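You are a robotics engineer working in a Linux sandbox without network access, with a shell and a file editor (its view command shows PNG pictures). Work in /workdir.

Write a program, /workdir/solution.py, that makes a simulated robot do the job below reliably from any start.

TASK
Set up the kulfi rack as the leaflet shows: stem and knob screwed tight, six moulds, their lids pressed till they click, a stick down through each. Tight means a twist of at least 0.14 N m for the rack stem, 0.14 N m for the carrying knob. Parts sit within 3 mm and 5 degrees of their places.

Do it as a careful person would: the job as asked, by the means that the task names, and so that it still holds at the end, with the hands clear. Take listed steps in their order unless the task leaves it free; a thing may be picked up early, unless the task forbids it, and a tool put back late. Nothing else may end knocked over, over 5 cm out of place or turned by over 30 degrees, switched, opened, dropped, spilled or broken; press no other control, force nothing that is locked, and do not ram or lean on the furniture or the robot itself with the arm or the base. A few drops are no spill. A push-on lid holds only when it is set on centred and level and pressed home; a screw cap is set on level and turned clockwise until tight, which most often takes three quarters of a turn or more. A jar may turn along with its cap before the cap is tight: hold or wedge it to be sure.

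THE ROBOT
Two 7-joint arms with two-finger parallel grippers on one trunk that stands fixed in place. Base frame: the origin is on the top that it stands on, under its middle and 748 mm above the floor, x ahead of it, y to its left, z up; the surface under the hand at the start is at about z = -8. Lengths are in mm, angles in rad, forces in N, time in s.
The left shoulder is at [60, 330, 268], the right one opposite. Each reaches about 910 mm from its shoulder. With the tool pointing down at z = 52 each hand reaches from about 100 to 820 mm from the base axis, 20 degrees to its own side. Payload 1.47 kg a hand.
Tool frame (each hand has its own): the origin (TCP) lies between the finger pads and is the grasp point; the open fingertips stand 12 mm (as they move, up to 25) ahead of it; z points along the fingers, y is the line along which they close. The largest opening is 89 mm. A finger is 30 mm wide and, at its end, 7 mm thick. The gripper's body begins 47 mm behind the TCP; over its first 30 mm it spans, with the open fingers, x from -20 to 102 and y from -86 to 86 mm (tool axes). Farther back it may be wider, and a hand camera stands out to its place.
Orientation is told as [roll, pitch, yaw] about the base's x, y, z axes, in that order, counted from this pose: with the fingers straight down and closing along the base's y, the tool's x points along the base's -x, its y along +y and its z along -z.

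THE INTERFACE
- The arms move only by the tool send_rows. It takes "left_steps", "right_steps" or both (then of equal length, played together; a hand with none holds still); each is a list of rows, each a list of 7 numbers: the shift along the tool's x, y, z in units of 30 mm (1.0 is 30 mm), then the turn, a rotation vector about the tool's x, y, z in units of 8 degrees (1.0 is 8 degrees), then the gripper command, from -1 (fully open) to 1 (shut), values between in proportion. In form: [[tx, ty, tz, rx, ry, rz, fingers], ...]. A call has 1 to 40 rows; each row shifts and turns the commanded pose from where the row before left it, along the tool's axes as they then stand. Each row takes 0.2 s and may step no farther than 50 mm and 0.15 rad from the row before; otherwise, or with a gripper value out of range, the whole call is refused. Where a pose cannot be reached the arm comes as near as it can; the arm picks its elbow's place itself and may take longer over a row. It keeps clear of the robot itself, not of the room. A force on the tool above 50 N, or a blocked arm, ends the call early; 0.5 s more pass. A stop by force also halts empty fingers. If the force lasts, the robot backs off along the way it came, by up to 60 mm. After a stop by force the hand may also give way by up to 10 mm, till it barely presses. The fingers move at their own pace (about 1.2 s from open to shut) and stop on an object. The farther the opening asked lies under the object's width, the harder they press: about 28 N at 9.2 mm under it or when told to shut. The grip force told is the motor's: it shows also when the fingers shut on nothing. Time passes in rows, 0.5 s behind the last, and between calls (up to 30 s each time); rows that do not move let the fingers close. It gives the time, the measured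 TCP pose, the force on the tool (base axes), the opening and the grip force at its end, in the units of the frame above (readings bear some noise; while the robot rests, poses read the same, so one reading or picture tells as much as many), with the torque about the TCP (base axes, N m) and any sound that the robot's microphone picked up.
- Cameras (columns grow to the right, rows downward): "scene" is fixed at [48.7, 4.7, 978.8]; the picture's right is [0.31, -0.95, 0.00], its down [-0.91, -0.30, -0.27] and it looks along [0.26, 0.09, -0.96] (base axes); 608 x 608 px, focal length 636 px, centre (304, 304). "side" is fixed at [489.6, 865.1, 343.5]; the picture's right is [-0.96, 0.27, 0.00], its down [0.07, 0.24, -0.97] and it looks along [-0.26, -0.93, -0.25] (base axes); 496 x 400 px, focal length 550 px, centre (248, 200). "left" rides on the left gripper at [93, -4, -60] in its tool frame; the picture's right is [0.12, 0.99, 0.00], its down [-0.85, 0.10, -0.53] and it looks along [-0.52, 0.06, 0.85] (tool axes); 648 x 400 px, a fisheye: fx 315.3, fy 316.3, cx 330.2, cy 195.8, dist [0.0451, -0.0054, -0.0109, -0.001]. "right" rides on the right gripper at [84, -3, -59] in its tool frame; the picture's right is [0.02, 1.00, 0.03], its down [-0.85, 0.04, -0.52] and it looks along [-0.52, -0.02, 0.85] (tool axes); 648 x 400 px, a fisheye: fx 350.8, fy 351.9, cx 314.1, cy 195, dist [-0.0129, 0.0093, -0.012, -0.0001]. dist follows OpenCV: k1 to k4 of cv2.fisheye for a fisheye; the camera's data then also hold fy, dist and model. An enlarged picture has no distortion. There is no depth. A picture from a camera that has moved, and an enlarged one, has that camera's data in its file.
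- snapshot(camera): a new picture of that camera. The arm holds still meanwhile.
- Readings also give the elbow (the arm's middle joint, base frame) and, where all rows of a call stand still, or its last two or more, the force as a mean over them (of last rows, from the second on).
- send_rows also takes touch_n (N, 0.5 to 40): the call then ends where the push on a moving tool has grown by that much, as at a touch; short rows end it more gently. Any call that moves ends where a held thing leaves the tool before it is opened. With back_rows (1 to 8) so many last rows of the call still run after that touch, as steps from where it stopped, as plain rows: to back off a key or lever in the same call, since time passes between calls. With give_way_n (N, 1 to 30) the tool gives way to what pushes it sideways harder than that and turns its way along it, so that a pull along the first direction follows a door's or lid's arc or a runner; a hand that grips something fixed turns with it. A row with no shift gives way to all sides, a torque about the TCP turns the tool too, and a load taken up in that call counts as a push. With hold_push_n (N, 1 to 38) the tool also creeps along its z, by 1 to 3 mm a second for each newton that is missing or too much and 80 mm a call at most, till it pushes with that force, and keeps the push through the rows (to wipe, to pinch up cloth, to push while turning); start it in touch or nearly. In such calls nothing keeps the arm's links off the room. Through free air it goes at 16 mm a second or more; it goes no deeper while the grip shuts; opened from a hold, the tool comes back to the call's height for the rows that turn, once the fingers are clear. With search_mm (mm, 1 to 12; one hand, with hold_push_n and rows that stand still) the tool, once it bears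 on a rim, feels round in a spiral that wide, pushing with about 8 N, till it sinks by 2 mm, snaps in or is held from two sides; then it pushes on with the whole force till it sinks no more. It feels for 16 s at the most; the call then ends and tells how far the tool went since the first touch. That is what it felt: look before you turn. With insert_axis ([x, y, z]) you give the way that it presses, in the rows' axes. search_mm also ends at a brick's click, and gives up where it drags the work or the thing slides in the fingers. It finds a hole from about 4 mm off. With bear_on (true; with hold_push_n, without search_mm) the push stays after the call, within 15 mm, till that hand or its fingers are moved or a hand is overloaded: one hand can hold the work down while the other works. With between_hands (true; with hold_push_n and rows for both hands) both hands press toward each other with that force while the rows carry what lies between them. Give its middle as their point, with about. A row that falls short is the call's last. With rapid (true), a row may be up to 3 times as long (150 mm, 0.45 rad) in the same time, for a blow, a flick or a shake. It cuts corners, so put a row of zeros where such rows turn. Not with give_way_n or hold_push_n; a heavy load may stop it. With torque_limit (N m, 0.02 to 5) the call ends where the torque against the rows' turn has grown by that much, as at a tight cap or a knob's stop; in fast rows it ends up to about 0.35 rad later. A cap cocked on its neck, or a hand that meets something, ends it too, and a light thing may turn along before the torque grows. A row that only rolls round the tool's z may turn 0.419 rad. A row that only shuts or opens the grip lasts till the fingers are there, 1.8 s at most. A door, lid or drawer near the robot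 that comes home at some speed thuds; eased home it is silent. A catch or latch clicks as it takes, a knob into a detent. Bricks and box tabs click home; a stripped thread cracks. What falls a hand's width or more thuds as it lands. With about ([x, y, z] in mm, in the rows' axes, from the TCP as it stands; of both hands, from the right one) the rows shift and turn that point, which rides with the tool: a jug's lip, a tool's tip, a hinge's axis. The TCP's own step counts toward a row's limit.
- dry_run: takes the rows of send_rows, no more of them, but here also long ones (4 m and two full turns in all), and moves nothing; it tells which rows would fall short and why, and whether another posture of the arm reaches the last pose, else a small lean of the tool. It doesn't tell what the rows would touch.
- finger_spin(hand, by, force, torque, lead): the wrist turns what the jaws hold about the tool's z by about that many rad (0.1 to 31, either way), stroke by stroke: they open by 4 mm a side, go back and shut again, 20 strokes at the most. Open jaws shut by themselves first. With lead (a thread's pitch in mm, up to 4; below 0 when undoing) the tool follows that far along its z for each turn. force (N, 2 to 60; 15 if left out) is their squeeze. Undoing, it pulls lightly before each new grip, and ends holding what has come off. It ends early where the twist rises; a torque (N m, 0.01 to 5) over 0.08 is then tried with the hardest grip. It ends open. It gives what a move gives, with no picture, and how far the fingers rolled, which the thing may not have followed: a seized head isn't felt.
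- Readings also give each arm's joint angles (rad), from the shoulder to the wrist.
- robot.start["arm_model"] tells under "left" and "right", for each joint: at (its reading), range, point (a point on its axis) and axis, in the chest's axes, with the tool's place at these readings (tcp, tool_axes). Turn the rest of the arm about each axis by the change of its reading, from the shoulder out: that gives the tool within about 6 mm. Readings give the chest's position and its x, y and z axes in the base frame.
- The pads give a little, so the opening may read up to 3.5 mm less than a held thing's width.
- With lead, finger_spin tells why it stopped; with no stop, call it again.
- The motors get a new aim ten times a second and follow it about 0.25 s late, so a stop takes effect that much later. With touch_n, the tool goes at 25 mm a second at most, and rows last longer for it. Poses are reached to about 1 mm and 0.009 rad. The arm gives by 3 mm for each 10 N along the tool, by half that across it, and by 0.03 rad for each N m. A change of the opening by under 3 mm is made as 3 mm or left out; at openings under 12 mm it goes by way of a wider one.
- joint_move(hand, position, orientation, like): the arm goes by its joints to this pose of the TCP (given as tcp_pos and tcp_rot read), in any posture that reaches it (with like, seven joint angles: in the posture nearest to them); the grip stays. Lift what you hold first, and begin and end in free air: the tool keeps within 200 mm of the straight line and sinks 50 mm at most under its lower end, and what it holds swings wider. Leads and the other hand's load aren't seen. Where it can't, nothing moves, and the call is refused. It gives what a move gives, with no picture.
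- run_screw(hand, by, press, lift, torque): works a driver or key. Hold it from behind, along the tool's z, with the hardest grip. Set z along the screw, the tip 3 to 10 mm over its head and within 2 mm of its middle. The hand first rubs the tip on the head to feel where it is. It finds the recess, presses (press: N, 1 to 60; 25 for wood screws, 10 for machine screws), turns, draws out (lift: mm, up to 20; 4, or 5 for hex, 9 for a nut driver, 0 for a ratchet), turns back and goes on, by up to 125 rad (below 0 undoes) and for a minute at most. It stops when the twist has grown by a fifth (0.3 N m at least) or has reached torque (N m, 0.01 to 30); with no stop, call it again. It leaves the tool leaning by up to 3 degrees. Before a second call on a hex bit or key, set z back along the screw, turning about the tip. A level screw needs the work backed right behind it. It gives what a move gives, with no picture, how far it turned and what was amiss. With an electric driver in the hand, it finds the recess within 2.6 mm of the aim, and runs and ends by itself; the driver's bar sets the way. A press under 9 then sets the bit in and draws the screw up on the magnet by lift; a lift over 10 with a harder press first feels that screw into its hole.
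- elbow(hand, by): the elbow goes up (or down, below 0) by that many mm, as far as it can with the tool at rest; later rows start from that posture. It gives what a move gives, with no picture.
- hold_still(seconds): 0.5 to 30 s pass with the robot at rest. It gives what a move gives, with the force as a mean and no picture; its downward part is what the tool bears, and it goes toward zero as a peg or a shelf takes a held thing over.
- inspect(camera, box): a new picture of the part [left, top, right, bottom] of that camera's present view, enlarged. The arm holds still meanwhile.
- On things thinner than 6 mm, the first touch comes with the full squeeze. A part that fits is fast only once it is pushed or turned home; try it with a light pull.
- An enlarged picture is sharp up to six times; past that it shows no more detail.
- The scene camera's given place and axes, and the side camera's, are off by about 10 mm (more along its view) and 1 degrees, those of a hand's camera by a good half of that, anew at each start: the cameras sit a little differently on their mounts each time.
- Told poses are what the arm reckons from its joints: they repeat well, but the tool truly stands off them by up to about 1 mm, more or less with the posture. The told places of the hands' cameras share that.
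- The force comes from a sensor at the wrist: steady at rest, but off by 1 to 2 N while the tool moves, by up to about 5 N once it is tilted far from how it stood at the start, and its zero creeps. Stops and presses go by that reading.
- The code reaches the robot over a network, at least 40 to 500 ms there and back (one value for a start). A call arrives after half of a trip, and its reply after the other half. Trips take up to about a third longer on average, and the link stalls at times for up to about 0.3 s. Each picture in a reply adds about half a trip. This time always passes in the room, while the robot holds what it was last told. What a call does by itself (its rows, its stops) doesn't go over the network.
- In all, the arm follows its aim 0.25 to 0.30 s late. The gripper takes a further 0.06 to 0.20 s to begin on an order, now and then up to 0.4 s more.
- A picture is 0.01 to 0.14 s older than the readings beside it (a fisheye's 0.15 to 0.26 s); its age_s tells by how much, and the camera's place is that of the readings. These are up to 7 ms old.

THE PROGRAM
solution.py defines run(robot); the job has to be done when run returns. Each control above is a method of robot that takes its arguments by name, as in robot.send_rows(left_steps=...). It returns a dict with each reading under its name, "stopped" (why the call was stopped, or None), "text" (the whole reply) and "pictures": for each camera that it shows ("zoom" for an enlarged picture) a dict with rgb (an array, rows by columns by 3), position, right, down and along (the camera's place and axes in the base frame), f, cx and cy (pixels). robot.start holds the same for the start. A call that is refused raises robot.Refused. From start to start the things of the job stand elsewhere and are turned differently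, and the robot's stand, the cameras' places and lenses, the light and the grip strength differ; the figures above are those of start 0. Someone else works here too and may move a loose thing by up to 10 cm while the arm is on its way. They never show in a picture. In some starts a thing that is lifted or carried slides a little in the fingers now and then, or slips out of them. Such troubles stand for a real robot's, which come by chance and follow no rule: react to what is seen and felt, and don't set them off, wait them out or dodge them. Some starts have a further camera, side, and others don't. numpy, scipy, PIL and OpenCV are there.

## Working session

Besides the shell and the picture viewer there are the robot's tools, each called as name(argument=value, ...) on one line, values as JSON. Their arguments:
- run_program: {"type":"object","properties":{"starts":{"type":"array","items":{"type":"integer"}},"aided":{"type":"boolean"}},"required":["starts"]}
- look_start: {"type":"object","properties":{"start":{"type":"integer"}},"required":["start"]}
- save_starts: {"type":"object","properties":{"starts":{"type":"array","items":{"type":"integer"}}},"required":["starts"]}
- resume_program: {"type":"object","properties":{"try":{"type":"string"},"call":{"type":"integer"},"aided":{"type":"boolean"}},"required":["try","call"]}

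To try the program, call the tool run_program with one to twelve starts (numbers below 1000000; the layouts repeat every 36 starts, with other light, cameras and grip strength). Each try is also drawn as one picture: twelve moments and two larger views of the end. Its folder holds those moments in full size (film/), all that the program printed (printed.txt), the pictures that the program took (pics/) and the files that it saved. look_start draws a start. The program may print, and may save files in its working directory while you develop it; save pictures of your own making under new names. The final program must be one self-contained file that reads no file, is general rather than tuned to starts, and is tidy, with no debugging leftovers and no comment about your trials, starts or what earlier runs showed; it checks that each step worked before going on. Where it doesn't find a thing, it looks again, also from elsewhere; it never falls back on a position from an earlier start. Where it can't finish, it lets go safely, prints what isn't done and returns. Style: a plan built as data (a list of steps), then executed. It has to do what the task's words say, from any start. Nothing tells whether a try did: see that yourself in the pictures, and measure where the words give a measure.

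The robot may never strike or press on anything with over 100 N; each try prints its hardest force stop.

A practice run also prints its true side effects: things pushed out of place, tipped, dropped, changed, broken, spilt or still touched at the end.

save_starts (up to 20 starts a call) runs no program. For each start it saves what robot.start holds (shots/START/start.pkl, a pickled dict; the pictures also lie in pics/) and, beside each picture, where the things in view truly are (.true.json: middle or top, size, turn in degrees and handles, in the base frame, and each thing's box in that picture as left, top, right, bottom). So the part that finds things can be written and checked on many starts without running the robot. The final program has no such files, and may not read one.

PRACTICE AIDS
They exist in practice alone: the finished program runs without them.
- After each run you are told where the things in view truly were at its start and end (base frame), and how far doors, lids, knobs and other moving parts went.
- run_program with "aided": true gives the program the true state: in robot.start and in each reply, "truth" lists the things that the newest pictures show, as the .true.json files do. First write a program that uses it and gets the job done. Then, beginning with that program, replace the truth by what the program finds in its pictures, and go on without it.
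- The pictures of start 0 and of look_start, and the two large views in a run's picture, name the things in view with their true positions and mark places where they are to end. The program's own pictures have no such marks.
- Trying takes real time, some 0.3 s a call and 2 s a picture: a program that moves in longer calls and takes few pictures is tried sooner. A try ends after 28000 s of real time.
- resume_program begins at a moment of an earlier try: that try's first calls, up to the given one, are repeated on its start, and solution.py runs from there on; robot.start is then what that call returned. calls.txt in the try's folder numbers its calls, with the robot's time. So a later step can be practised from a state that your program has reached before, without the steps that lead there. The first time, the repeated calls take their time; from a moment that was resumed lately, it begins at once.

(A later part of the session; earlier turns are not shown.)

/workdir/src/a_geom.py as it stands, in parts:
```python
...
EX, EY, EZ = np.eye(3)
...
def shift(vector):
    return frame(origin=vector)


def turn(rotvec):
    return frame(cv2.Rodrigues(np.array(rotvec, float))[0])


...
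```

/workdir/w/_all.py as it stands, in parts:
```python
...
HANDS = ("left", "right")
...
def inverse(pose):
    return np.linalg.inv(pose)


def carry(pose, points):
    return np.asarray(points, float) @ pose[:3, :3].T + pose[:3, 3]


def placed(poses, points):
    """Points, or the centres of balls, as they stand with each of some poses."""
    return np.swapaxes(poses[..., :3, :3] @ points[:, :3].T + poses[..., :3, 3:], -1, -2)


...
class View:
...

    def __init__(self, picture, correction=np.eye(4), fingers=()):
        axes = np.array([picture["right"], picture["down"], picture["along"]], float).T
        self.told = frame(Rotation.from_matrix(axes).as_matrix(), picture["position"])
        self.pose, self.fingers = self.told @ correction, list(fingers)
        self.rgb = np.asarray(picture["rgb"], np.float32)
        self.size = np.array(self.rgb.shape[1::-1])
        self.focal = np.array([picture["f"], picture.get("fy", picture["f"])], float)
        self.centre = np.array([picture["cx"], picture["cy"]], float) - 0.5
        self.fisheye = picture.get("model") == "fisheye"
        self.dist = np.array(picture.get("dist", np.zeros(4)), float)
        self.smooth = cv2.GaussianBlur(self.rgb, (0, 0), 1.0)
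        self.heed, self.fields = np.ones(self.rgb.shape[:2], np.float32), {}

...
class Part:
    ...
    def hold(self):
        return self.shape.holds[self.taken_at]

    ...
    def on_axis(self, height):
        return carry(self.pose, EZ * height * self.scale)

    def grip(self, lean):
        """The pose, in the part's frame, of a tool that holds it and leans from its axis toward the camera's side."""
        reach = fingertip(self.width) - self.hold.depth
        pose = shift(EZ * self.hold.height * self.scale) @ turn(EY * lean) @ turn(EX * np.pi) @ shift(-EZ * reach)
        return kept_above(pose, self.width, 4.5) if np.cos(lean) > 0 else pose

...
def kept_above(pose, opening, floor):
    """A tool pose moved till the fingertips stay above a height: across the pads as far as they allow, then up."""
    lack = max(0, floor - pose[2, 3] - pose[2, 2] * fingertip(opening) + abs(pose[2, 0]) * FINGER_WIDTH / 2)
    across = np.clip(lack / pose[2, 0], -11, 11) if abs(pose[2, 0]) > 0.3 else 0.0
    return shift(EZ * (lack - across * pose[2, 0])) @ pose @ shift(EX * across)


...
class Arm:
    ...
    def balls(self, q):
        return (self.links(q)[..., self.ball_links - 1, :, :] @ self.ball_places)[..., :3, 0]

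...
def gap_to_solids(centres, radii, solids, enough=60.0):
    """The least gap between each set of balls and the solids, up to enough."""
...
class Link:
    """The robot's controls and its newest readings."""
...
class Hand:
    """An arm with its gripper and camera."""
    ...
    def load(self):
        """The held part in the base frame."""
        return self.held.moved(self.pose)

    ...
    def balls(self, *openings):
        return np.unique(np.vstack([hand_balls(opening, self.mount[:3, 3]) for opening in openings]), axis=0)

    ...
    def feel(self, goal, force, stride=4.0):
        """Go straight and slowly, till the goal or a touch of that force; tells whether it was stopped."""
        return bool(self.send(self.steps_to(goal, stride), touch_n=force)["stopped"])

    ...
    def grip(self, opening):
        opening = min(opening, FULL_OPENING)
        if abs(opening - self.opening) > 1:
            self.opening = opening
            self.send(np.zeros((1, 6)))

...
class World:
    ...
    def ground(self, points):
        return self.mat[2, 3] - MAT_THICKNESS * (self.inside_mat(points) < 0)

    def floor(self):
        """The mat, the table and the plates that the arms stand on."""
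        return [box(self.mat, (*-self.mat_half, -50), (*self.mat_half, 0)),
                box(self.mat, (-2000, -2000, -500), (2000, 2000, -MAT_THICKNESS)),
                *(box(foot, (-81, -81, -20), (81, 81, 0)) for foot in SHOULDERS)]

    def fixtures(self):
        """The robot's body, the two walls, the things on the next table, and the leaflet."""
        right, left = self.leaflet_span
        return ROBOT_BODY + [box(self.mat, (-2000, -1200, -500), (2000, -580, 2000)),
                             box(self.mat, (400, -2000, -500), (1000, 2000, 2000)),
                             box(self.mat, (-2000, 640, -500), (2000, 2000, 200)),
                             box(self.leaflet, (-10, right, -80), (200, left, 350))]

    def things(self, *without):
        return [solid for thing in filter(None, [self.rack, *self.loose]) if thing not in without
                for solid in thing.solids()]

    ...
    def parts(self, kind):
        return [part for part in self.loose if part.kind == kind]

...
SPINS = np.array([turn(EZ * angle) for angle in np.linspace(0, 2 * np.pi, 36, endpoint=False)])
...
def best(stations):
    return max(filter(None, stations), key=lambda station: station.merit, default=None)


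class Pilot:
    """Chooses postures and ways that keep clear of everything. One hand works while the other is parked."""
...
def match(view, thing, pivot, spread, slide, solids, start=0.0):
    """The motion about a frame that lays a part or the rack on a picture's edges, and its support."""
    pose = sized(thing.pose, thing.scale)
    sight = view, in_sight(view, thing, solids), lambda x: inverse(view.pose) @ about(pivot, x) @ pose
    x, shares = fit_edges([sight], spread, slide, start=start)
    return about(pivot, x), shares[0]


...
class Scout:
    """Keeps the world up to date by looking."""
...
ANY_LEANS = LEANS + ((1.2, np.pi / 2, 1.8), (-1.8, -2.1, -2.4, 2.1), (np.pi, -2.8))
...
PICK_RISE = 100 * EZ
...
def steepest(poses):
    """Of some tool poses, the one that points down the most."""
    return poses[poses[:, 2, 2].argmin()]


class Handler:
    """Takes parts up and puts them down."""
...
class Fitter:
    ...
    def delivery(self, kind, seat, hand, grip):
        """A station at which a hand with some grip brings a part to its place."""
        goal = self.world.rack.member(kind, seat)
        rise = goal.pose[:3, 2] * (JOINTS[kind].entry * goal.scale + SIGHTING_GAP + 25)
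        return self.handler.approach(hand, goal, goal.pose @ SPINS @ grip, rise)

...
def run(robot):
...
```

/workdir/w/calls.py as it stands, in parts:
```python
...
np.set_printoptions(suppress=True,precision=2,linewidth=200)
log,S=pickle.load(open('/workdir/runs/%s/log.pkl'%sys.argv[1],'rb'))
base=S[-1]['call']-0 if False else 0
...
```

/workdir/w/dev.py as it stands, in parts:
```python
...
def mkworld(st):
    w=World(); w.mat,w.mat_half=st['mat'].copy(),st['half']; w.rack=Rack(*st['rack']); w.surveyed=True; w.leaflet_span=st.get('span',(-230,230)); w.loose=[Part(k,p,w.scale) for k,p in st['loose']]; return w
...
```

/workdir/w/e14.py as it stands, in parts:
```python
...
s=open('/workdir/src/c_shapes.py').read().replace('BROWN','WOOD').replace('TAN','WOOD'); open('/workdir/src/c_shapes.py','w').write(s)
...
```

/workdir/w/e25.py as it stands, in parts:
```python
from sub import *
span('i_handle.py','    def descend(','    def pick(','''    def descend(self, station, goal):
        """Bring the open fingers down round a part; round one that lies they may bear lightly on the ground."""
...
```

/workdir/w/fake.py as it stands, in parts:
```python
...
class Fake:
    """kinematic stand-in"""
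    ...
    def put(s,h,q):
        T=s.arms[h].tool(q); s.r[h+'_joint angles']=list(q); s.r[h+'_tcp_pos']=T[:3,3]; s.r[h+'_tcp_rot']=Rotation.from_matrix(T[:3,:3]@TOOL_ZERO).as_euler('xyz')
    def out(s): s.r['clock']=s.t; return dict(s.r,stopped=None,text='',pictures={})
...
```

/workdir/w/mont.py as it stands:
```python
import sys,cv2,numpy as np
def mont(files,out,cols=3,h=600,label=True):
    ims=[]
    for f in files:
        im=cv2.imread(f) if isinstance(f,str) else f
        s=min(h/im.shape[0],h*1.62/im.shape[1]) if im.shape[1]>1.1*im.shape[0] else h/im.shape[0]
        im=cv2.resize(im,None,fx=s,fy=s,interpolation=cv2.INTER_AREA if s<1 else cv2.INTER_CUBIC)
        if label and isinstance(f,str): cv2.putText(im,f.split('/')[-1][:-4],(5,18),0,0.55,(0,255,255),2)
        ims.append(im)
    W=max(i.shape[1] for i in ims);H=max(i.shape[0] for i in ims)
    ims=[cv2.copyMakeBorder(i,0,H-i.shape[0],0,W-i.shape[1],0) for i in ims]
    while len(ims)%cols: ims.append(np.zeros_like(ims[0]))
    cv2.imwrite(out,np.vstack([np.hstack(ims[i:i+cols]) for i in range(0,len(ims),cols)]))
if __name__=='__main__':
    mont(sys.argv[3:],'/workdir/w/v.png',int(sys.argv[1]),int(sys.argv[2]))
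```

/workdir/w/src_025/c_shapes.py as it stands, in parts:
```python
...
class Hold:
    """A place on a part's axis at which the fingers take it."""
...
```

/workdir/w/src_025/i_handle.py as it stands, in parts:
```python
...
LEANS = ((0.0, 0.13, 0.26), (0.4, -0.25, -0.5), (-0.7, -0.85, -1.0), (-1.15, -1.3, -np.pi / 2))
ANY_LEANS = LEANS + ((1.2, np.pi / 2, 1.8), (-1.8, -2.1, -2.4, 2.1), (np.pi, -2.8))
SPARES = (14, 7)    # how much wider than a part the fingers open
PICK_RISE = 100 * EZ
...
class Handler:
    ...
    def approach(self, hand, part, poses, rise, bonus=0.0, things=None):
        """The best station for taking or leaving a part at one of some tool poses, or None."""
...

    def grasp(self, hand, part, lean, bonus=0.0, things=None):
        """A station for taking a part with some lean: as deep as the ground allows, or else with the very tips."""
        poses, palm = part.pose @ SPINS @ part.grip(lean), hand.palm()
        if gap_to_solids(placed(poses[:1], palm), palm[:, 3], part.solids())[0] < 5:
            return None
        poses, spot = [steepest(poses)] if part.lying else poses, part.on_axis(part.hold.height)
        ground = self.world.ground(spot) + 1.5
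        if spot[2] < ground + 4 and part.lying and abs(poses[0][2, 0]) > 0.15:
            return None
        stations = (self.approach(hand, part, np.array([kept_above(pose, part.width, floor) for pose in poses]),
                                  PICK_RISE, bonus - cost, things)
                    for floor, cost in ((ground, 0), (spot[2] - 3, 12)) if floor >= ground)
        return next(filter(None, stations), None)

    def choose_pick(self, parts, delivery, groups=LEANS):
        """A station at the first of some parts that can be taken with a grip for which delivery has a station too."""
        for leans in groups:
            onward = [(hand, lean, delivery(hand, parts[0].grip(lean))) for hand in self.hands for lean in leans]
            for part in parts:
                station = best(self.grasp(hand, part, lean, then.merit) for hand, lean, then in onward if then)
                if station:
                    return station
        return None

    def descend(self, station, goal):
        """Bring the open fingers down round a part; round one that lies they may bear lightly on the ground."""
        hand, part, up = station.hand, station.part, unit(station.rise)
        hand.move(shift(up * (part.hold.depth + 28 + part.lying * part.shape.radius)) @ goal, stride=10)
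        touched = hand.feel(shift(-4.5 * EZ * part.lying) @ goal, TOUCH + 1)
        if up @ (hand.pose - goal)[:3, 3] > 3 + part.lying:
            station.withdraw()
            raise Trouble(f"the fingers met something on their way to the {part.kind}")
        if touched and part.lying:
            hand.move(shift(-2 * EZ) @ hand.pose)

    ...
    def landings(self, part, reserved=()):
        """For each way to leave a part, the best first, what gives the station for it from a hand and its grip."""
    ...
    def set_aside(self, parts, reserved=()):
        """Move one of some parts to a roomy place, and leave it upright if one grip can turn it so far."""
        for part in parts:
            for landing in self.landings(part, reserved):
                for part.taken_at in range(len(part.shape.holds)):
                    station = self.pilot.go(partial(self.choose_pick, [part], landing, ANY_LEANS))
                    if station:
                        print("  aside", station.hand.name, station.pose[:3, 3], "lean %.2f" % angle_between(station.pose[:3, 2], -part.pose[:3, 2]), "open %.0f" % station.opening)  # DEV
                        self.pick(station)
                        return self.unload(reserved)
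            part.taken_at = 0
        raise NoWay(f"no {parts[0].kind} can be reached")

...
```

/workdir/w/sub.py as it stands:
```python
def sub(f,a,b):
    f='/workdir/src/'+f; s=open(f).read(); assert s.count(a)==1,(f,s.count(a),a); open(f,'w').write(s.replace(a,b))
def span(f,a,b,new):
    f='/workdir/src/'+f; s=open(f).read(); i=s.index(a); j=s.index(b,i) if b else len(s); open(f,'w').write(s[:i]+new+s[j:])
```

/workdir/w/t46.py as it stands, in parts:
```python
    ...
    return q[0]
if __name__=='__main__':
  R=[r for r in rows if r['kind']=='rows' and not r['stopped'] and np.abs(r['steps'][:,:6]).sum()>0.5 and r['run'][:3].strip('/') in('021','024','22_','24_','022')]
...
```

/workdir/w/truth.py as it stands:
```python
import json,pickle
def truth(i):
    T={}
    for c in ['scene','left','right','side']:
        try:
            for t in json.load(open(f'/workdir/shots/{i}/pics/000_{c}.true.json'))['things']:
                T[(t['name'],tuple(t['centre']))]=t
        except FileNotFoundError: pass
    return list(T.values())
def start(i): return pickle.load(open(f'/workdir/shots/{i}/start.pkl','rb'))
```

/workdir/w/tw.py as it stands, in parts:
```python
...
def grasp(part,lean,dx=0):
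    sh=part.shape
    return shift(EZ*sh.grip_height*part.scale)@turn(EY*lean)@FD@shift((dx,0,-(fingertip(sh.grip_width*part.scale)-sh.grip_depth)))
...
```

```bash
cd /workdir && cat src/c_shapes.py | sed -n 1,330p; cat w/tw.py w/fake.py
```

```text
# ---------------------------------------------------------------- the kit
# Sizes are in mm for a kit of scale 1; the scale is measured on the rack.

class Solid:
    """A box, or a cylinder about its z, given by its middle and half sizes."""

    def __init__(self, pose, half, cylinder=False):
        self.middle, self.into = pose[:3, 3], inverse(pose)
        self.half, self.cylinder = np.array(half, float), cylinder

    def distance(self, points):
        local = np.abs(carry(self.into, points))
        if self.cylinder:
            gap = np.stack([norm(local[..., :2]), local[..., 2]], -1) - self.half[1:]
        else:
            gap = local - self.half
        return norm(np.maximum(gap, 0)) + np.minimum(gap.max(-1), 0)


def post(pose, radius, low, high):
    return Solid(pose @ shift(EZ * (low + high) / 2), (radius, radius, (high - low) / 2), cylinder=True)


def box(pose, low, high):
    return Solid(pose @ shift(np.add(low, high) / 2), np.subtract(high, low) / 2)


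def circle(radius, z):
    angles = np.linspace(0, 2 * np.pi, int(np.clip(2.5 * radius, 24, 120)), endpoint=False)
    return radius * heading(angles) + z * EZ, heading(angles + np.pi / 2)


def line(begin, end, spacing=3.0):
    count = max(2, int(norm(np.subtract(end, begin)) / spacing))
    return np.linspace(begin, end, 2 * count + 1)[1::2], np.tile(unit(np.subtract(end, begin)), (count, 1))


def joined(curves):
    return tuple(np.concatenate(column) for column in zip(*curves))


# The least and the most of each material's tint (green to purple) and warmth (blue to red), as log ratios.
STEEL = (-0.2, -0.5), (0.15, 0.7)
PINK = (0.13, -0.2), (2.0, 1.5)
WOOD = (-0.45, 0.25), (0.3, 2.0)
SIGHT_STEPS = np.array([1, 2, 4, 7, 11, 16, 22, 30, 40, 52, 66, 82, 100, 125, 155])[:, None, None]


@dataclass(frozen=True)
class Hold:
    """A place on a part's axis at which the fingers take it."""
    height: float
    width: float
    depth: float        # how far the fingertips reach past that place


@dataclass(frozen=True)
class Shape:
    """A round part, told by (radius, height) pairs above its foot."""
    profile: tuple      # its outside, from foot to top
    marks: tuple        # circles within its end faces
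    bulk: tuple         # (radius, low, high) of cylinders that contain it
    colour: tuple
    tilts: tuple        # at which it can be left on level ground, the handiest first
    holds: tuple        # where it can be gripped, the usual place first
    reversible: bool = False

    @property
    def height(self):
        return self.profile[-1][1]

    @property
    def radius(self):
        return max(radius for radius, _ in self.profile)

    def hides(self, points, eye):
        probes = points + SIGHT_STEPS * unit(eye - points)
        radii, heights = np.array(self.profile).T
        return (norm(probes[..., :2]) < np.interp(probes[..., 2], heights, radii, 0, 0) - 0.05).any(0)

    def outline(self, eye):
        ways = unit(np.diff([(0, 0), *self.profile, (0, self.height)], axis=0))
        curves = [circle(*corner) for corner, bend in zip(self.profile, norm(np.diff(ways, axis=0))) if bend > 0.4]
        for (r0, z0), (r1, z1) in zip(self.profile, self.profile[1:]):
            if z1 - z0 < 5:
                continue
            graze = (r0 + (r1 - r0) * (eye[2] - z0) / (z1 - z0)) / max(norm(eye[:2]), 1e-6)
            for side in (-1, 1) if abs(graze) < 1 else ():
                out = heading(np.arctan2(eye[1], eye[0]) + side * np.arccos(graze))
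                curves.append(line(r0 * out + z0 * EZ, r1 * out + z1 * EZ))
        points, tangents = joined(curves)
        seen = ~self.hides(points, eye)
        facing = [circle(r, z) for r, z in self.marks if (eye[2] > z + 10 if z > self.height / 2 else eye[2] < -10)]
        return joined([(points[seen], tangents[seen])] + facing)

    def solids(self, pose, scale):
        return [post(pose, *(scale * np.array(piece))) for piece in self.bulk]

    def hull(self):
        return np.concatenate([circle(radius, z)[0][::4] for radius, low, high in self.bulk
                               for z in np.linspace(low, high, int((high - low) / 25) + 2)])

    def rest(self, tilt, scale=1.0):
        """Its pose on level ground, with its middle over the origin and its top toward x."""
        lowest = min(z * np.cos(tilt) - radius * np.sin(tilt) for radius, z in self.profile)
        return shift(-scale * np.array([self.height / 2 * np.sin(tilt), 0, lowest])) @ turn(EY * tilt)

    def stands(self):
        """The poses in which it may stand on the ground."""
        return [np.eye(4)] if 0 in self.tilts else []

    def falls(self, leaning):
        """The poses in which it may lie on the ground after a fall, or lean on something."""
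        step = (15 if leaning else 12) / max(self.height, 2 * self.radius)
        tilts = np.arange(0.5, np.pi / 2 if self.reversible else 2.7, step) if leaning else self.tilts
        return [turn(EZ * yaw) @ self.rest(tilt) for tilt in tilts
                for yaw in np.linspace(0, 2 * np.pi, 1 + int(2 * np.pi * np.sin(tilt) / step), endpoint=False)]


@dataclass(frozen=True)
class Block:
    """A wooden block in whose holes parts of one kind stand."""
    half: tuple
    height: float
    content: str
    holes: tuple
    colour: tuple = WOOD

    def outline(self, eye):
        corners = np.array([(1, 1), (-1, 1), (-1, -1), (1, -1), (1, 1)]) * self.half
        return joined([line((*a, z), (*b, z)) for a, b in zip(corners, corners[1:]) for z in (0, self.height)
                       if z or (eye[:2] - a) @ unit(a + b) > 40])

    def solids(self, pose, scale):
        x, y = scale * np.array(self.half)
        return [box(pose, (-x, -y, 0), (x, y, scale * self.height))]

    def stands(self):
        return [turn(EZ * yaw) for yaw in np.linspace(-np.pi / 4, np.pi / 4, int(0.45 * self.half[1]))]


SHAPES = {
    "stick block": Block((22.8, 136), 27.5, "stick", (-115, -69, -23, 23, 69, 115)),
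    "stem block": Block((30, 30), 25.5, "stem", (0,)),
    "lid": Shape(((17, 0), (19.4, 6.9), (23.5, 7), (23.5, 16), (22.5, 17)), ((5, 17), (2.9, 14), (2.9, 0)),
                 ((19.4, 0, 7), (23.5, 7, 17)), PINK, (0, 1.3, np.pi / 2, np.pi), (Hold(12, 47, 4.5),)),
    "knob": Shape(((12, 0), (12, 16), (18, 16.1), (18, 28), (13, 33)), (),
                  ((12, 0, 16), (18, 16, 33)), WOOD, (0, 1.21, np.pi / 2, np.pi), (Hold(22, 36, 10),)),
    "mould": Shape(((16.5, 0), (22.5, 70), (22.5, 80)), ((20.1, 80),), ((18.5, 0, 24), (20.5, 24, 48), (22.5, 48, 80)),
                   STEEL, (0, 1.485, np.pi), (Hold(75, 45, 12), Hold(24, 39, 12))),
    "stem": Shape(((9, 0), (9, 85), (13.1, 85.1), (13.1, 100), (3, 100.1), (3, 111), (2, 112)), (),
                  ((9, 0, 85), (13, 85, 100), (3, 100, 112)), STEEL, (1.523, 0),
                  (Hold(92.5, 26, 12), Hold(55, 18, 8), Hold(15, 18, 8))),
    "stick": Shape(((1.3, 0), (2.3, 3), (2.3, 127), (1.3, 130)), (), ((2.5, 0, 130),), WOOD, (np.pi / 2,),
                   (Hold(119, 4.6, 11), Hold(65, 4.6, 8), Hold(11, 4.6, 8)), reversible=True),
}
COUNTS = {"stick block": 1, "stem block": 1, "lid": 6, "knob": 1, "mould": 6, "stem": 1, "stick": 6}
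SEATS = [turn(EZ * k * np.pi / 3) @ shift((64, 0, 0)) for k in range(6)]
PLATE_RADIUS, PLATE_TOP = 90, 5
RING_OUTER, RING_INNER, RING_TOP = 24, 21.3, 43
HUB = Shape(((11, 5), (11, 50), (3, 50.1), (3, 63), (2, 64)), (), ((11, 0, 50), (3, 50, 64)), STEEL, (), ())
FOOT_HEIGHT = {"stem": 50, "knob": 150, "mould": 5, "lid": 78, "stick": 8}
MAT_THICKNESS, HOLE_FLOOR = 8, 4


@dataclass(eq=False)
class Part:
    """A loose part or a block; its pose is that of its foot, with z along its axis."""
    kind: str
    pose: np.ndarray
    scale: float
    taken_at: int = 0   # which of its shape's holds is used

    @property
    def shape(self):
        return SHAPES[self.kind]

    @property
    def hold(self):
        return self.shape.holds[self.taken_at]

    @property
    def tilt(self):
        return angle_between(self.pose[:3, 2], EZ)

    @property
    def lying(self):
        return 1 < self.tilt < np.pi - 1

    @property
    def middle(self):
        return self.on_axis(self.shape.height / 2)

    @property
    def top(self):
        return self.on_axis(self.shape.height)

    @property
    def width(self):
        return self.hold.width * self.scale

    def on_axis(self, height):
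        return carry(self.pose, EZ * height * self.scale)

    def grip(self, lean):
        """The pose, in the part's frame, of a tool that holds it and leans from its axis toward the camera's side."""
        reach = fingertip(self.width) - self.hold.depth
        pose = shift(EZ * self.hold.height * self.scale) @ turn(EY * lean) @ turn(EX * np.pi) @ shift(-EZ * reach)
        return kept_above(pose, self.width, 4.5) if np.cos(lean) > 0 else pose

    def moved(self, motion):
        return replace(self, pose=motion @ self.pose)

    def reversed(self):
        return replace(self, pose=self.pose @ shift(EZ * self.shape.height * self.scale) @ turn(EX * np.pi))

    def outline(self, eye):
        return self.shape.outline(eye)

    def solids(self):
        return self.shape.solids(self.pose, self.scale)

    def hull(self):
        return carry(sized(self.pose, self.scale), self.shape.hull())

    def contents(self):
        """The parts that stand in it, if it is a full block."""
        return [Part(self.shape.content, self.pose @ shift(self.scale * np.array([0, y, HOLE_FLOOR])), self.scale)
                for y in (self.shape.holes if isinstance(self.shape, Block) else ())]


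@dataclass(eq=False)
class Rack:
    """The rack and the (kind, seat) pairs that are fitted to it; stem and knob have no seat."""
    pose: np.ndarray
    scale: float
    fitted: list = field(default_factory=list)

    @property
    def top(self):
        """The middle of the rings' tops."""
        return carry(self.pose, EZ * RING_TOP * self.scale)

    def moved(self, motion):
        return replace(self, pose=motion @ self.pose)

    def turnings(self):
        """The rack turned in each of the ways that leave its rings where they are."""
        return [replace(self, pose=self.pose @ frame(seat[:3, :3])) for seat in SEATS]

    @staticmethod
    def place(kind, seat):
        return (np.eye(4) if seat is None else SEATS[seat]) @ shift(EZ * FOOT_HEIGHT[kind])

    def member(self, kind, seat):
        """A part where it belongs."""
        place = self.place(kind, seat)
        return Part(kind, self.pose @ frame(place[:3, :3], place[:3, 3] * self.scale), self.scale)

    def outline(self, eye):
        members = [(HUB, np.eye(4))] + [(SHAPES[kind], self.place(kind, seat))
                                        for kind, seat in self.fitted if kind != "stick"]
        pieces = [(np.eye(4), circle(PLATE_RADIUS, PLATE_TOP))]
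        pieces += [(seat, circle(radius, RING_TOP)) for seat in SEATS for radius in (RING_OUTER, RING_INNER)]
        pieces += [(place, shape.outline(carry(inverse(place), eye))) for shape, place in members]
        points, tangents, owners = joined([(carry(place, p), t @ place[:3, :3].T, np.full(len(p), id(place)))
                                           for place, (p, t) in pieces])
        seen = np.ones(len(points), bool)
        for shape, place in members:
            others, into = seen & (owners != id(place)), inverse(place)
            seen[others] = ~shape.hides(carry(into, points[others]), carry(into, eye))
        return points[seen], tangents[seen]

    def solids(self):
        solids = [post(self.pose, PLATE_RADIUS * self.scale, 0, RING_TOP * self.scale)]
        solids += HUB.solids(self.pose, self.scale)
        for kind, seat in self.fitted:
            solids += self.member(kind, seat).solids()
        return solids
from fake import *
def truth_world(i):
    robot=Fake(i); link=Link(robot); hands=[Hand(link,n) for n in HANDS]
    scene=View(robot.start['pictures']['scene'])
    w=World(); w.mat,w.mat_half=find_mat(scene); T=truth(i)
    r=[t for t in T if t['name']=='mould rack'][0]; s=r['size'][0]/180
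    stem=[t for t in T if t['name']=='rack stem']; sticks=[t for t in T if t['name']=='bamboo stick']
    z=(stem+sticks)[0]['foot_top_z'][0]-4*s
    rough=find_rack(scene,np.array(r['centre']),40)
    w.rack=Rack(shift((*r['centre'][:2],z))@turn(EZ*np.radians(r['yaw'])),s)
    if rough is not None:
        d=w.rack.pose[:3,3]-rough.pose[:3,3]
        if norm(d[:2])<50: w.mat=shift(d)@w.mat
    w.mat[2,3]=z; w.surveyed=True
    if stem: w.add(Part('stem block',shift((*stem[0]['centre'][:2],z))@frame(w.mat[:3,:3]),s))
    if len(sticks)==6:
        P=np.array(sorted([t['centre'] for t in sticks],key=lambda c:c[1])); d=P[-1]-P[0]
        w.add(Part('stick block',shift((*P.mean(0)[:2],z))@turn(EZ*(np.arctan2(d[1],d[0])-np.pi/2)),s))
    else:
        for t in sticks: w.add(Part('stick',shift((*t['centre'][:2],z+4*s)),s))
    for k in ('mould','lid','knob'):
        for t in T:
            if t['name']==NAMES[k] and t['tilt']<30: w.add(Part(k,shift((*t['centre'][:2],t['centre'][2]-SHAPES[k].height*s/2)),s))
    p=Pilot(hands,w)
    for h in hands: p.choose_parking(h)
    return w,p,hands
FD=frame(np.diag([1.,-1,-1]))
def grasp(part,lean,dx=0):
    sh=part.shape
    return shift(EZ*sh.grip_height*part.scale)@turn(EY*lean)@FD@shift((dx,0,-(fingertip(sh.grip_width*part.scale)-sh.grip_depth)))
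def approach(p,hand,part,grip,rise,spare):
    wd=part.shape.grip_width*part.scale
    return p.station(hand,part.pose@SPINS@grip,rise,hand.balls(wd,wd+spare),p.world.things(part))
from dev import *
import time
class Fake:
    """kinematic stand-in"""
    class Refused(Exception): pass
    def __init__(s,i):
        s.start=start(i); s.r={k:v for k,v in s.start.items() if k not in('pictures','arm_model')}; s.arms={h:Arm(s.start,h) for h in HANDS}; s.calls=[]; s.t=0
    def put(s,h,q):
        T=s.arms[h].tool(q); s.r[h+'_joint angles']=list(q); s.r[h+'_tcp_pos']=T[:3,3]; s.r[h+'_tcp_rot']=Rotation.from_matrix(T[:3,:3]@TOOL_ZERO).as_euler('xyz')
    def out(s): s.r['clock']=s.t; return dict(s.r,stopped=None,text='',pictures={})
    def joint_move(s,hand,position,orientation,like):
        d=np.abs(np.array(like)-s.r[hand+'_joint angles']).max(); s.t+=0.9+d/1.2; s.calls.append(('jm',hand,round(d,1))); s.put(hand,np.array(like)); return s.out()
    def hold_still(s,seconds): s.t+=seconds; return s.out()
    def send_rows(s,**k):
        for h in HANDS:
            if h+'_steps' in k:
                q=np.array(s.r[h+'_joint angles']); T=s.arms[h].tool(q)
                for row in k[h+'_steps']:
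                    T=T@nudge(np.array(row[:6])*np.repeat([30,np.radians(8)],3)); q=s.arms[h].solve(T[None],q[None],5)[0][0]; s.t+=0.2
                    if s.arms[h].leeway(q)<0: print('LIMIT',h,q)
                s.put(h,q); s.r[h+'_width']=(1-row[6])*44.5; s.t+=0.6; s.calls.append(('rows',h,len(k[h+'_steps'])))
        return s.out()
```

```bash
cd /workdir && grep -n "def hand_balls" -B12 -A48 src/d_arm.py
```

```text
16-def fingertip(opening):
17-    """How far the fingertips stand ahead of the TCP; the fingers swing on parallel links."""
18-    return np.sqrt(55.0 ** 2 - (opening / 2 - 9) ** 2) - 30
19-
20-
21-def kept_above(pose, opening, floor):
22-    """A tool pose moved till the fingertips stay above a height: across the pads as far as they allow, then up."""
23-    lack = max(0, floor - pose[2, 3] - pose[2, 2] * fingertip(opening) + abs(pose[2, 0]) * FINGER_WIDTH / 2)
24-    across = np.clip(lack / pose[2, 0], -11, 11) if abs(pose[2, 0]) > 0.3 else 0.0
25-    return shift(EZ * (lack - across * pose[2, 0])) @ pose @ shift(EX * across)
26-
27-
28:def hand_balls(opening, camera):
29-    """Balls (x, y, z, radius) in the tool frame that cover the gripper and its camera."""
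30-    half, tip = opening / 2, fingertip(opening)
31-    finger = [(x, half + 3.5, tip - back, 4) for x in (-12, -6, 0, 6, 12) for back in (3.5, 10, 17, 24, 32)]
32-    finger += [(x, half + 10, tip - back, 5) for x in (-4, 4) for back in (14, 22, 30)]
33-    finger += [(x, half + out, tip - back, radius) for x in (-6, 6)
34-               for out, back, radius in ((7, 38, 9), (14, 49, 11), (27, 61, 11))]
35-    finger += [(0, 0.6 * half + 45, tip - 70 - 0.2 * half, 16), (0, 0.3 * half + 42, -74 - 0.4 * half, 14),
36-               (0, 28, -72, 28), (0, 24, -100, 32), (0, 16, -130, 36), (-13, 38, -58, 14), (13, 38, -58, 14)]
37-    finger += [(-50, 7, z, 12) for z in (-88, -99, -110)]
38-    body = [(0, 0, -70, 28), (0, 0, -100, 34), (0, 0, -135, 38), (*(camera + (7, 0, -12)), 21)]
39-    body += [(*(share * (camera + (0, 0, -25)) + (1 - share) * np.array([35, 0, -120])), 10)
40-             for share in (0.2, 0.45, 0.7)]
41-    return np.vstack([finger, np.array(finger) * (1, -1, 1, 1), body])
42-
43-
44-class Arm:
45-    """Kinematics of one arm; all methods take many postures at once."""
46-
47-    def __init__(self, start, hand):
48-        model = start["arm_model"][hand]
49-        chest = frame(np.array(start["chest axes"]).T, start["chest position"])
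50-        self.side = 1 if hand == "right" else -1
51-        self.told_at = np.array(model["at"])
52-        self.low, self.high = np.array(model["range"]).T
53-        self.low[3], self.high[3] = ELBOW_RANGE
54-        self.points = carry(chest, model["point"])
55-        self.axes = unit(np.array(model["axis"]) @ chest[:3, :3].T)
56-        self.shoulder = self.points[0]
57-        self.told_tool = chest @ frame(np.array(model["tool_axes"]).T, model["tcp"])
58-        self.twists = np.zeros((7, 4, 4))
59-        for twist, axis, point in zip(self.twists, self.axes, self.points):
60-            twist[:3, :3], twist[:3, 3] = np.cross(np.eye(3), axis), np.cross(point, axis)
61-        self.ball_links, self.ball_radii = ARM_BALLS[:, 0].astype(int), ARM_BALLS[:, 4]
62-        upright = np.c_[self.shoulder + ARM_BALLS[:, 1:4] * (1, self.side, 1), np.ones(len(ARM_BALLS))]
63-        self.ball_places = inverse(self.links(np.zeros(7))[self.ball_links - 1]) @ upright[..., None]
64-
65-    def links(self, q):
66-        angle = (q - self.told_at)[..., None, None]
67-        links = np.eye(4) + np.sin(angle) * self.twists + (1 - np.cos(angle)) * (self.twists @ self.twists)
68-        for k in range(1, 7):
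69-            links[..., k, :, :] = links[..., k - 1, :, :] @ links[..., k, :, :]
70-        return links
71-
72-    def tool(self, q):
73-        return self.links(q)[..., 6, :, :] @ self.told_tool
74-
75-    def balls(self, q):
76-        return (self.links(q)[..., self.ball_links - 1, :, :] @ self.ball_places)[..., :3, 0]
```

```bash
cd /workdir/w && cat > t56.py <<'EOF'
from tw import *
def restored(run,tag):
    L,S=pickle.load(open('/workdir/runs/%s/log.pkl'%run,'rb')); st=[s for s in S if s['tag']==tag][-1]
    robot=Fake(int(run.split('start')[1])%36); link=Link(robot); hands=[Hand(link,n) for n in HANDS]; w=mkworld(st)
    for h,d in zip(hands,st['hands']): h.correction,h.parked,h.mount=d['correction'],d['parked'],d['mount']; robot.put(h.name,h.parked)
    link.readings=robot.out(); p=Pilot(hands,w); sc=Scout.__new__(Scout); sc.pilot,sc.world,sc.hands=p,w,hands
    return w,p,hands,Handler(sc)
if __name__=='__main__':
    w,p,hands,H=restored('027_start112','put mould 5 in')
    m=w.parts('mould')[0]; print(m.pose,carry(inverse(w.mat),m.middle),carry(inverse(w.leaflet),np.array([m.pose[:3,3],m.top])),w.leaflet_span,w.mat_half)
    for m.taken_at in (0,1):
      for lean in sorted(sum(ANY_LEANS,())):
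        pose=steepest(m.pose@SPINS@m.grip(lean)); pose=kept_above(pose,m.width,w.ground(m.on_axis(m.hold.height))+1.5); b=hands[0].balls(m.width,m.width+7)
        c=placed(pose[None],b); way=np.linspace(0,1,8)[:,None,None,None]*PICK_RISE
        print(m.taken_at,'%.2f'%lean,'z',pose[:3,2],'leaflet %.1f things %.1f floor %.1f'%(gap_to_solids(c+way,b[:,3],w.fixtures()).min(),gap_to_solids(c+way,b[:,3],w.things(m)).min(),gap_to_solids(c,b[:,3],w.floor()).min()),[bool(H.grasp(h,m,lean)) for h in hands])
EOF
OMP_NUM_THREADS=1 python t56.py
```

```text
[[  0.09  -0.13   0.99 503.13]
 [  0.01   0.99   0.13 298.51]
 [ -1.     0.     0.09  11.3 ]
 [  0.     0.     0.     1.  ]] [221.4  257.42  13.62] [[-22.82 257.14   7.31]
 [ 47.48 257.7   56.32]] (np.float64(-217.0), np.float64(217.0)) [174.91 369.78]
0 -2.80 z [ 0.96  0.12 -0.25] leaflet -18.8 things -15.1 floor -19.1 [False, False]
0 -2.40 z [ 0.79  0.1  -0.6 ] leaflet -16.7 things 2.8 floor 6.4 [False, False]
0 -2.10 z [ 0.58  0.08 -0.81] leaflet -21.7 things 20.7 floor 7.2 [False, False]
0 -1.80 z [ 0.31  0.04 -0.95] leaflet -25.1 things 48.6 floor 9.2 [False, False]
0 -1.57 z [ 0.09  0.01 -1.  ] leaflet -33.6 things 60.0 floor 11.5 [False, False]
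0 -1.30 z [-0.17 -0.02 -0.98] leaflet -36.9 things 60.0 floor 10.6 [False, False]
0 -1.15 z [-0.32 -0.04 -0.95] leaflet -36.9 things 60.0 floor 9.2 [False, False]
0 -1.00 z [-0.46 -0.06 -0.89] leaflet -36.8 things 60.0 floor 8.0 [False, False]
0 -0.85 z [-0.58 -0.07 -0.81] leaflet -36.7 things 60.0 floor 7.2 [False, False]
0 -0.70 z [-0.7  -0.09 -0.71] leaflet -36.7 things 60.0 floor -3.8 [False, False]
0 -0.50 z [-0.82 -0.1  -0.56] leaflet -36.6 things 60.0 floor -29.3 [False, False]
0 -0.25 z [-0.93 -0.12 -0.34] leaflet -36.5 things 60.0 floor -59.1 [False, False]
0 0.00 z [-0.99 -0.13 -0.09] leaflet -42.0 things 60.0 floor -45.2 [False, False]
0 0.13 z [-0.97 -0.12 -0.22] leaflet -39.0 things 60.0 floor -13.7 [False, False]
0 0.26 z [-0.93 -0.12 -0.35] leaflet -36.5 things 60.0 floor 0.5 [False, False]
0 0.40 z [-0.87 -0.11 -0.47] leaflet -36.6 things 60.0 floor 6.5 [False, False]
0 1.20 z [-0.27 -0.03 -0.96] leaflet -36.9 things 54.0 floor 9.6 [False, False]
0 1.57 z [ 0.09  0.01 -1.  ] leaflet -33.6 things 34.0 floor 11.5 [False, False]
0 1.80 z [ 0.31  0.04 -0.95] leaflet -25.1 things 27.0 floor 9.2 [False, False]
0 2.10 z [ 0.58  0.08 -0.81] leaflet -21.7 things 9.8 floor 7.2 [False, False]
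0 3.14 z [0.99 0.13 0.09] leaflet -40.3 things -19.1 floor -65.2 [False, False]
1 -2.80 z [ 0.96  0.12 -0.25] leaflet 0.9 things -22.8 floor -24.0 [False, False]
1 -2.40 z [ 0.79  0.1  -0.6 ] leaflet 0.9 things -10.7 floor 2.0 [False, False]
1 -2.10 z [ 0.58  0.08 -0.81] leaflet 0.9 things -3.0 floor 2.1 [False, False]
1 -1.80 z [ 0.31  0.04 -0.95] leaflet 0.9 things 9.1 floor 4.1 [False, False]
1 -1.57 z [ 0.09  0.01 -1.  ] leaflet -2.6 things 30.8 floor 6.4 [False, False]
1 -1.30 z [-0.17 -0.02 -0.98] leaflet -10.7 things 31.5 floor 5.5 [False, False]
1 -1.15 z [-0.32 -0.04 -0.95] leaflet -16.3 things 30.8 floor 4.1 [False, False]
1 -1.00 z [-0.46 -0.06 -0.89] leaflet -22.3 things 30.5 floor 2.9 [False, False]
1 -0.85 z [-0.58 -0.07 -0.81] leaflet -31.8 things 30.5 floor 2.0 [False, False]
1 -0.70 z [-0.7  -0.09 -0.71] leaflet -35.1 things 30.2 floor -7.8 [False, False]
1 -0.50 z [-0.82 -0.1  -0.56] leaflet -35.0 things 31.1 floor -33.3 [False, False]
1 -0.25 z [-0.93 -0.12 -0.34] leaflet -35.0 things 33.2 floor -63.9 [False, False]
1 0.00 z [-0.99 -0.13 -0.09] leaflet -21.5 things 41.1 floor -48.5 [False, False]
1 0.13 z [-0.97 -0.12 -0.22] leaflet -34.9 things 34.3 floor -18.6 [False, False]
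1 0.26 z [-0.93 -0.12 -0.35] leaflet -35.0 things 33.1 floor -4.3 [False, False]
1 0.40 z [-0.87 -0.11 -0.47] leaflet -35.0 things 31.9 floor 1.7 [False, False]
1 1.20 z [-0.27 -0.03 -0.96] leaflet -13.9 things 29.4 floor 4.5 [False, False]
1 1.57 z [ 0.09  0.01 -1.  ] leaflet -2.6 things 30.8 floor 6.4 [False, False]
1 1.80 z [ 0.31  0.04 -0.95] leaflet 0.9 things 9.1 floor 4.1 [False, False]
1 2.10 z [ 0.58  0.08 -0.81] leaflet 0.9 things -3.0 floor 2.1 [False, False]
1 3.14 z [0.99 0.13 0.09] leaflet 5.2 things -34.8 floor -70.4 [False, False]
```

```bash
cd /workdir/w && cat droptail.py; cat > t57.py <<'EOF'
"""where did slipped parts come to rest in past runs, and what became of them"""
from dev import *
import re
n=0
for d in sorted(glob.glob('/workdir/runs/0*')):
    try: T=[l.strip() for l in open(d+'/printed.txt') if l.strip()]
    except Exception: continue
    sl=[l for l in T if not l.startswith('#') and ('left the tool' in l or 'slipped out' in l)]
    if sl: print(d.split('/')[-1],[l.split(':')[0] for l in sl],'->',T[-1][:40],'|',[l[:60] for l in T if re.match(r'(put|set|screw|click|stand|find)[^:]*: ',l)][-1] if 'Not done' in T[-1] else '')
EOF
python t57.py
```

```text
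# ---- practice only: let go of chosen parts at chosen moments
DROPS = {}
def _install():
    dice = np.random.default_rng(int(time.time() * 1000) % 100000)
    _pick, _sight, _set = Handler.pick, Fitter.sight, Fitter.set_on
    todo = {'stem': 1, 'knob': 2, 'mould': 1, 'lid': 2, 'stick': 3}; late = []
    def let_go(hand, why):
        tilt = dice.normal(size=3) * (0.12, 0.25, 0.1)
        try: hand.move(shift((*dice.normal(size=2) * 9, 12)) @ hand.pose @ turn(tilt))
        except NoWay: pass
        kind = hand.held.kind; hand.grip(hand.held.width + 12); hand.settle(); hand.grip(0)
        T = hand.link.call('snapshot', camera='scene').get('truth', [])
        print('DROP', kind, why, hand.load.middle, [(t['name'][-5:], t['centre'], t['tilt']) for t in T if t.get('tilt', 0) > 8 and 'leaf' not in t['name']])
        raise Trouble('dropped %d' % sum(todo.values()))
    def pick(self, station):
        _pick(self, station); kind = station.part.kind
        if todo[kind] and not late and station.part.tilt < 0.3:
            todo[kind] -= 1
            if dice.random() < 0.3 and kind in ('lid', 'stick', 'mould'): late.append(kind)
            else: let_go(station.hand, 'early')
    def sight(self, hand, seat):
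        if late and late.pop() == hand.held.kind: let_go(hand, 'late')
        return _sight(self, hand, seat)
    Handler.pick, Fitter.sight = pick, sight
_install()
def _carry_on():
    _survey, _attempt = Scout.survey, Job.attempt
    def survey(self):
        _survey(self)
        for kind in self.missing(): print('GAVEUP', kind); COUNTS[kind] -= 1
    def attempt(self, name, action, *a):
        f = self.world.rack.fitted if self.world.rack else []
        if action == self.fitter.set_on and JOINTS[a[0]].host and (JOINTS[a[0]].host, (a + (None,))[1]) not in f: return True
        if action == self.fitter.screw_tight and (a[0], None) not in f: return True
        if action == self.fitter.steady and ('knob', None) not in f: return True
        if action == self.fitter.press_home and ('lid', a[0]) not in f: return True
        if not _attempt(self, name, action, *a): print('FAILED', name)
        return True
    Scout.survey, Job.attempt = survey, attempt
_carry_on()
020_start43 ['set the stem on'] -> Not done: set the stem on; screw the ste | set the stem on: no stem was found
020_start66 ['put stick 5 in'] -> Not done: put stick 5 in; put stick 6 in | put stick 5 in: the stick isn't where it was
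020_start90 ['click lid 1 home'] -> Not done: click lid 1 home; set lid 2 on | click lid 1 home: the lid didn't click
021_start42 ['put stick 4 in'] -> The kulfi rack is set up. | 
021_start44 ['put mould 3 in'] -> The kulfi rack is set up. | 
021_start52 ['put stick 5 in'] -> The kulfi rack is set up. | 
021_start55 ['put mould 6 in'] -> The kulfi rack is set up. | 
022_start61 ['put stick 4 in'] -> The kulfi rack is set up. | 
022_start67 ['put stick 1 in'] -> The kulfi rack is set up. | 
022_start71 ['put stick 1 in', 'put stick 1 in'] -> The kulfi rack is set up. | 
023_start65 ['TRIAL 0 right 1 - z -1.7 dz 3.1 f -1 1 w 0.0 0.0 roll 0.002 pitch -0.042  the held thing left the tool; the commanded pose is now the', 'TRIAL 1 right 1 - z -2.0 dz 4.0 f -0 1 w 0.0 0.0 roll 0.005 pitch 0.033  the held thing left the tool; the commanded pose is now the'] -> The kulfi rack is set up. | 
023_start71 ['TRIAL 2 left 1 touch z -0.7 dz 3.7 f 1 1 w 0.0 0.0 roll 0.009 pitch 0.005 the held thing left the tool; the commanded pose is now the', 'TRIAL 0 right 1 - z -1.4 dz 3.1 f 2 2 w 0.0 0.0 roll 0.010 pitch -0.052  the held thing left the tool; the commanded pose is now the'] -> The kulfi rack is set up. | 
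024_start76 ['put mould 4 in'] -> The kulfi rack is set up. | 
024_start79 ['put stick 1 in', 'put stick 5 in'] -> Not done: put stick 5 in; put stick 6 in | put stick 5 in: no stick was found
024_start84 ['put mould 5 in'] -> The kulfi rack is set up. | 
025_start107 ['put mould 6 in', 'set lid 5 on', 'put stick 2 in'] -> The kulfi rack is set up. | 
025_start74 ['set the stem on'] -> The kulfi rack is set up. | 
027_start117 ['put mould 2 in', 'set lid 1 on'] -> The kulfi rack is set up. | 
027_start119 ['set lid 2 on'] -> The kulfi rack is set up. | 
027_start129 ['put mould 5 in', 'put mould 5 in'] -> The kulfi rack is set up. | 
027_start141 ['put mould 4 in'] -> The kulfi rack is set up. | 
027_start198 ['put stick 3 in', 'put stick 4 in'] -> The kulfi rack is set up. | 
```

```bash
cd /workdir/w && sed -n 1,30p ../src/a_geom.py && cat > e28.py <<'EOF'
from sub import *
sub('c_shapes.py',"(Hold(75, 45, 12), Hold(24, 39, 12))),","(Hold(75, 45, 12), Hold(24, 39, 12), Hold(3, 36, 10))),")
sub('i_handle.py',"SPARES = (14, 7) ","BANKS = (-0.25, 0.25, -0.5, 0.5)    # how far from one side a lying part may be taken\nSPARES = (14, 7) ")
span('i_handle.py',"    def grasp(self","        poses, palm =",'''    def grasp(self, hand, part, lean, bank=0.0, things=None):
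        """A station for taking a part with some lean and bank: as deep as the ground allows, or with the very tips."""
''')
span('i_handle.py',"        stations = (self.approach(hand, part, np.array([kept_above","    def descend",'''        banked = part.pose @ turn(EZ * bank) @ inverse(part.pose)
        stations = (self.approach(hand, part, banked @ [kept_above(pose, part.width, floor) for pose in poses],
                                  banked[:3, :3] @ PICK_RISE, -cost - 20 * abs(bank), things)
                    for floor, cost in ((ground, 0), (spot[2] - 3, 12)) if floor >= ground)
        return next(filter(None, stations), None)

    def choose_pick(self, parts, delivery, groups=LEANS, banks=(0.0,)):
        """A station at the first of some parts that can be taken with a grip for which delivery has a station too."""
        onward = lru_cache(lambda hand, lean: delivery(hand, parts[0].grip(lean)))

        def rated(hand, part, lean, bank):
            station = self.grasp(hand, part, lean, bank)
            then = station and onward(hand, lean)
            return then and replace(station, merit=station.merit + then.merit)

        stations = (best(itertools.starmap(rated, itertools.product(self.hands, [part], leans, banks)))
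                    for leans in groups for part in parts)
        return next(filter(None, stations), None)

''')
sub('i_handle.py',"hand.feel(shift(-4.5 * EZ * part.lying) @ goal","hand.feel(shift(-4.5 * up * part.lying) @ goal")
sub('i_handle.py',"""        for part in parts:
            for landing in self.landings(part, reserved):""","""        for banks, part in itertools.product([(0.0,), BANKS], parts):
            for landing in self.landings(part, reserved):""")
sub('i_handle.py',"[part], landing, ANY_LEANS))","[part], landing, ANY_LEANS, banks))")
EOF
python e28.py; grep -n "functools" ../src/*.py; python --version
```

```text
import itertools
from dataclasses import dataclass, field, replace
from functools import partial

import cv2
import numpy as np
from scipy.spatial.transform import Rotation

# ---------------------------------------------------------------- geometry

EX, EY, EZ = np.eye(3)
TOOL_ZERO = np.diag([-1.0, 1.0, -1.0])
HANDS = ("left", "right")


def norm(v):
    return np.linalg.norm(v, axis=-1)


def unit(v):
    v = np.asarray(v, float)
    return v / np.maximum(norm(v), 1e-9)[..., None]


def wrap(angle):
    return (angle + np.pi) % (2 * np.pi) - np.pi


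def heading(angle):
    """Level unit vector(s) at an angle from x."""
../src/a_geom.py:3:from functools import partial
Python 3.13.15
```

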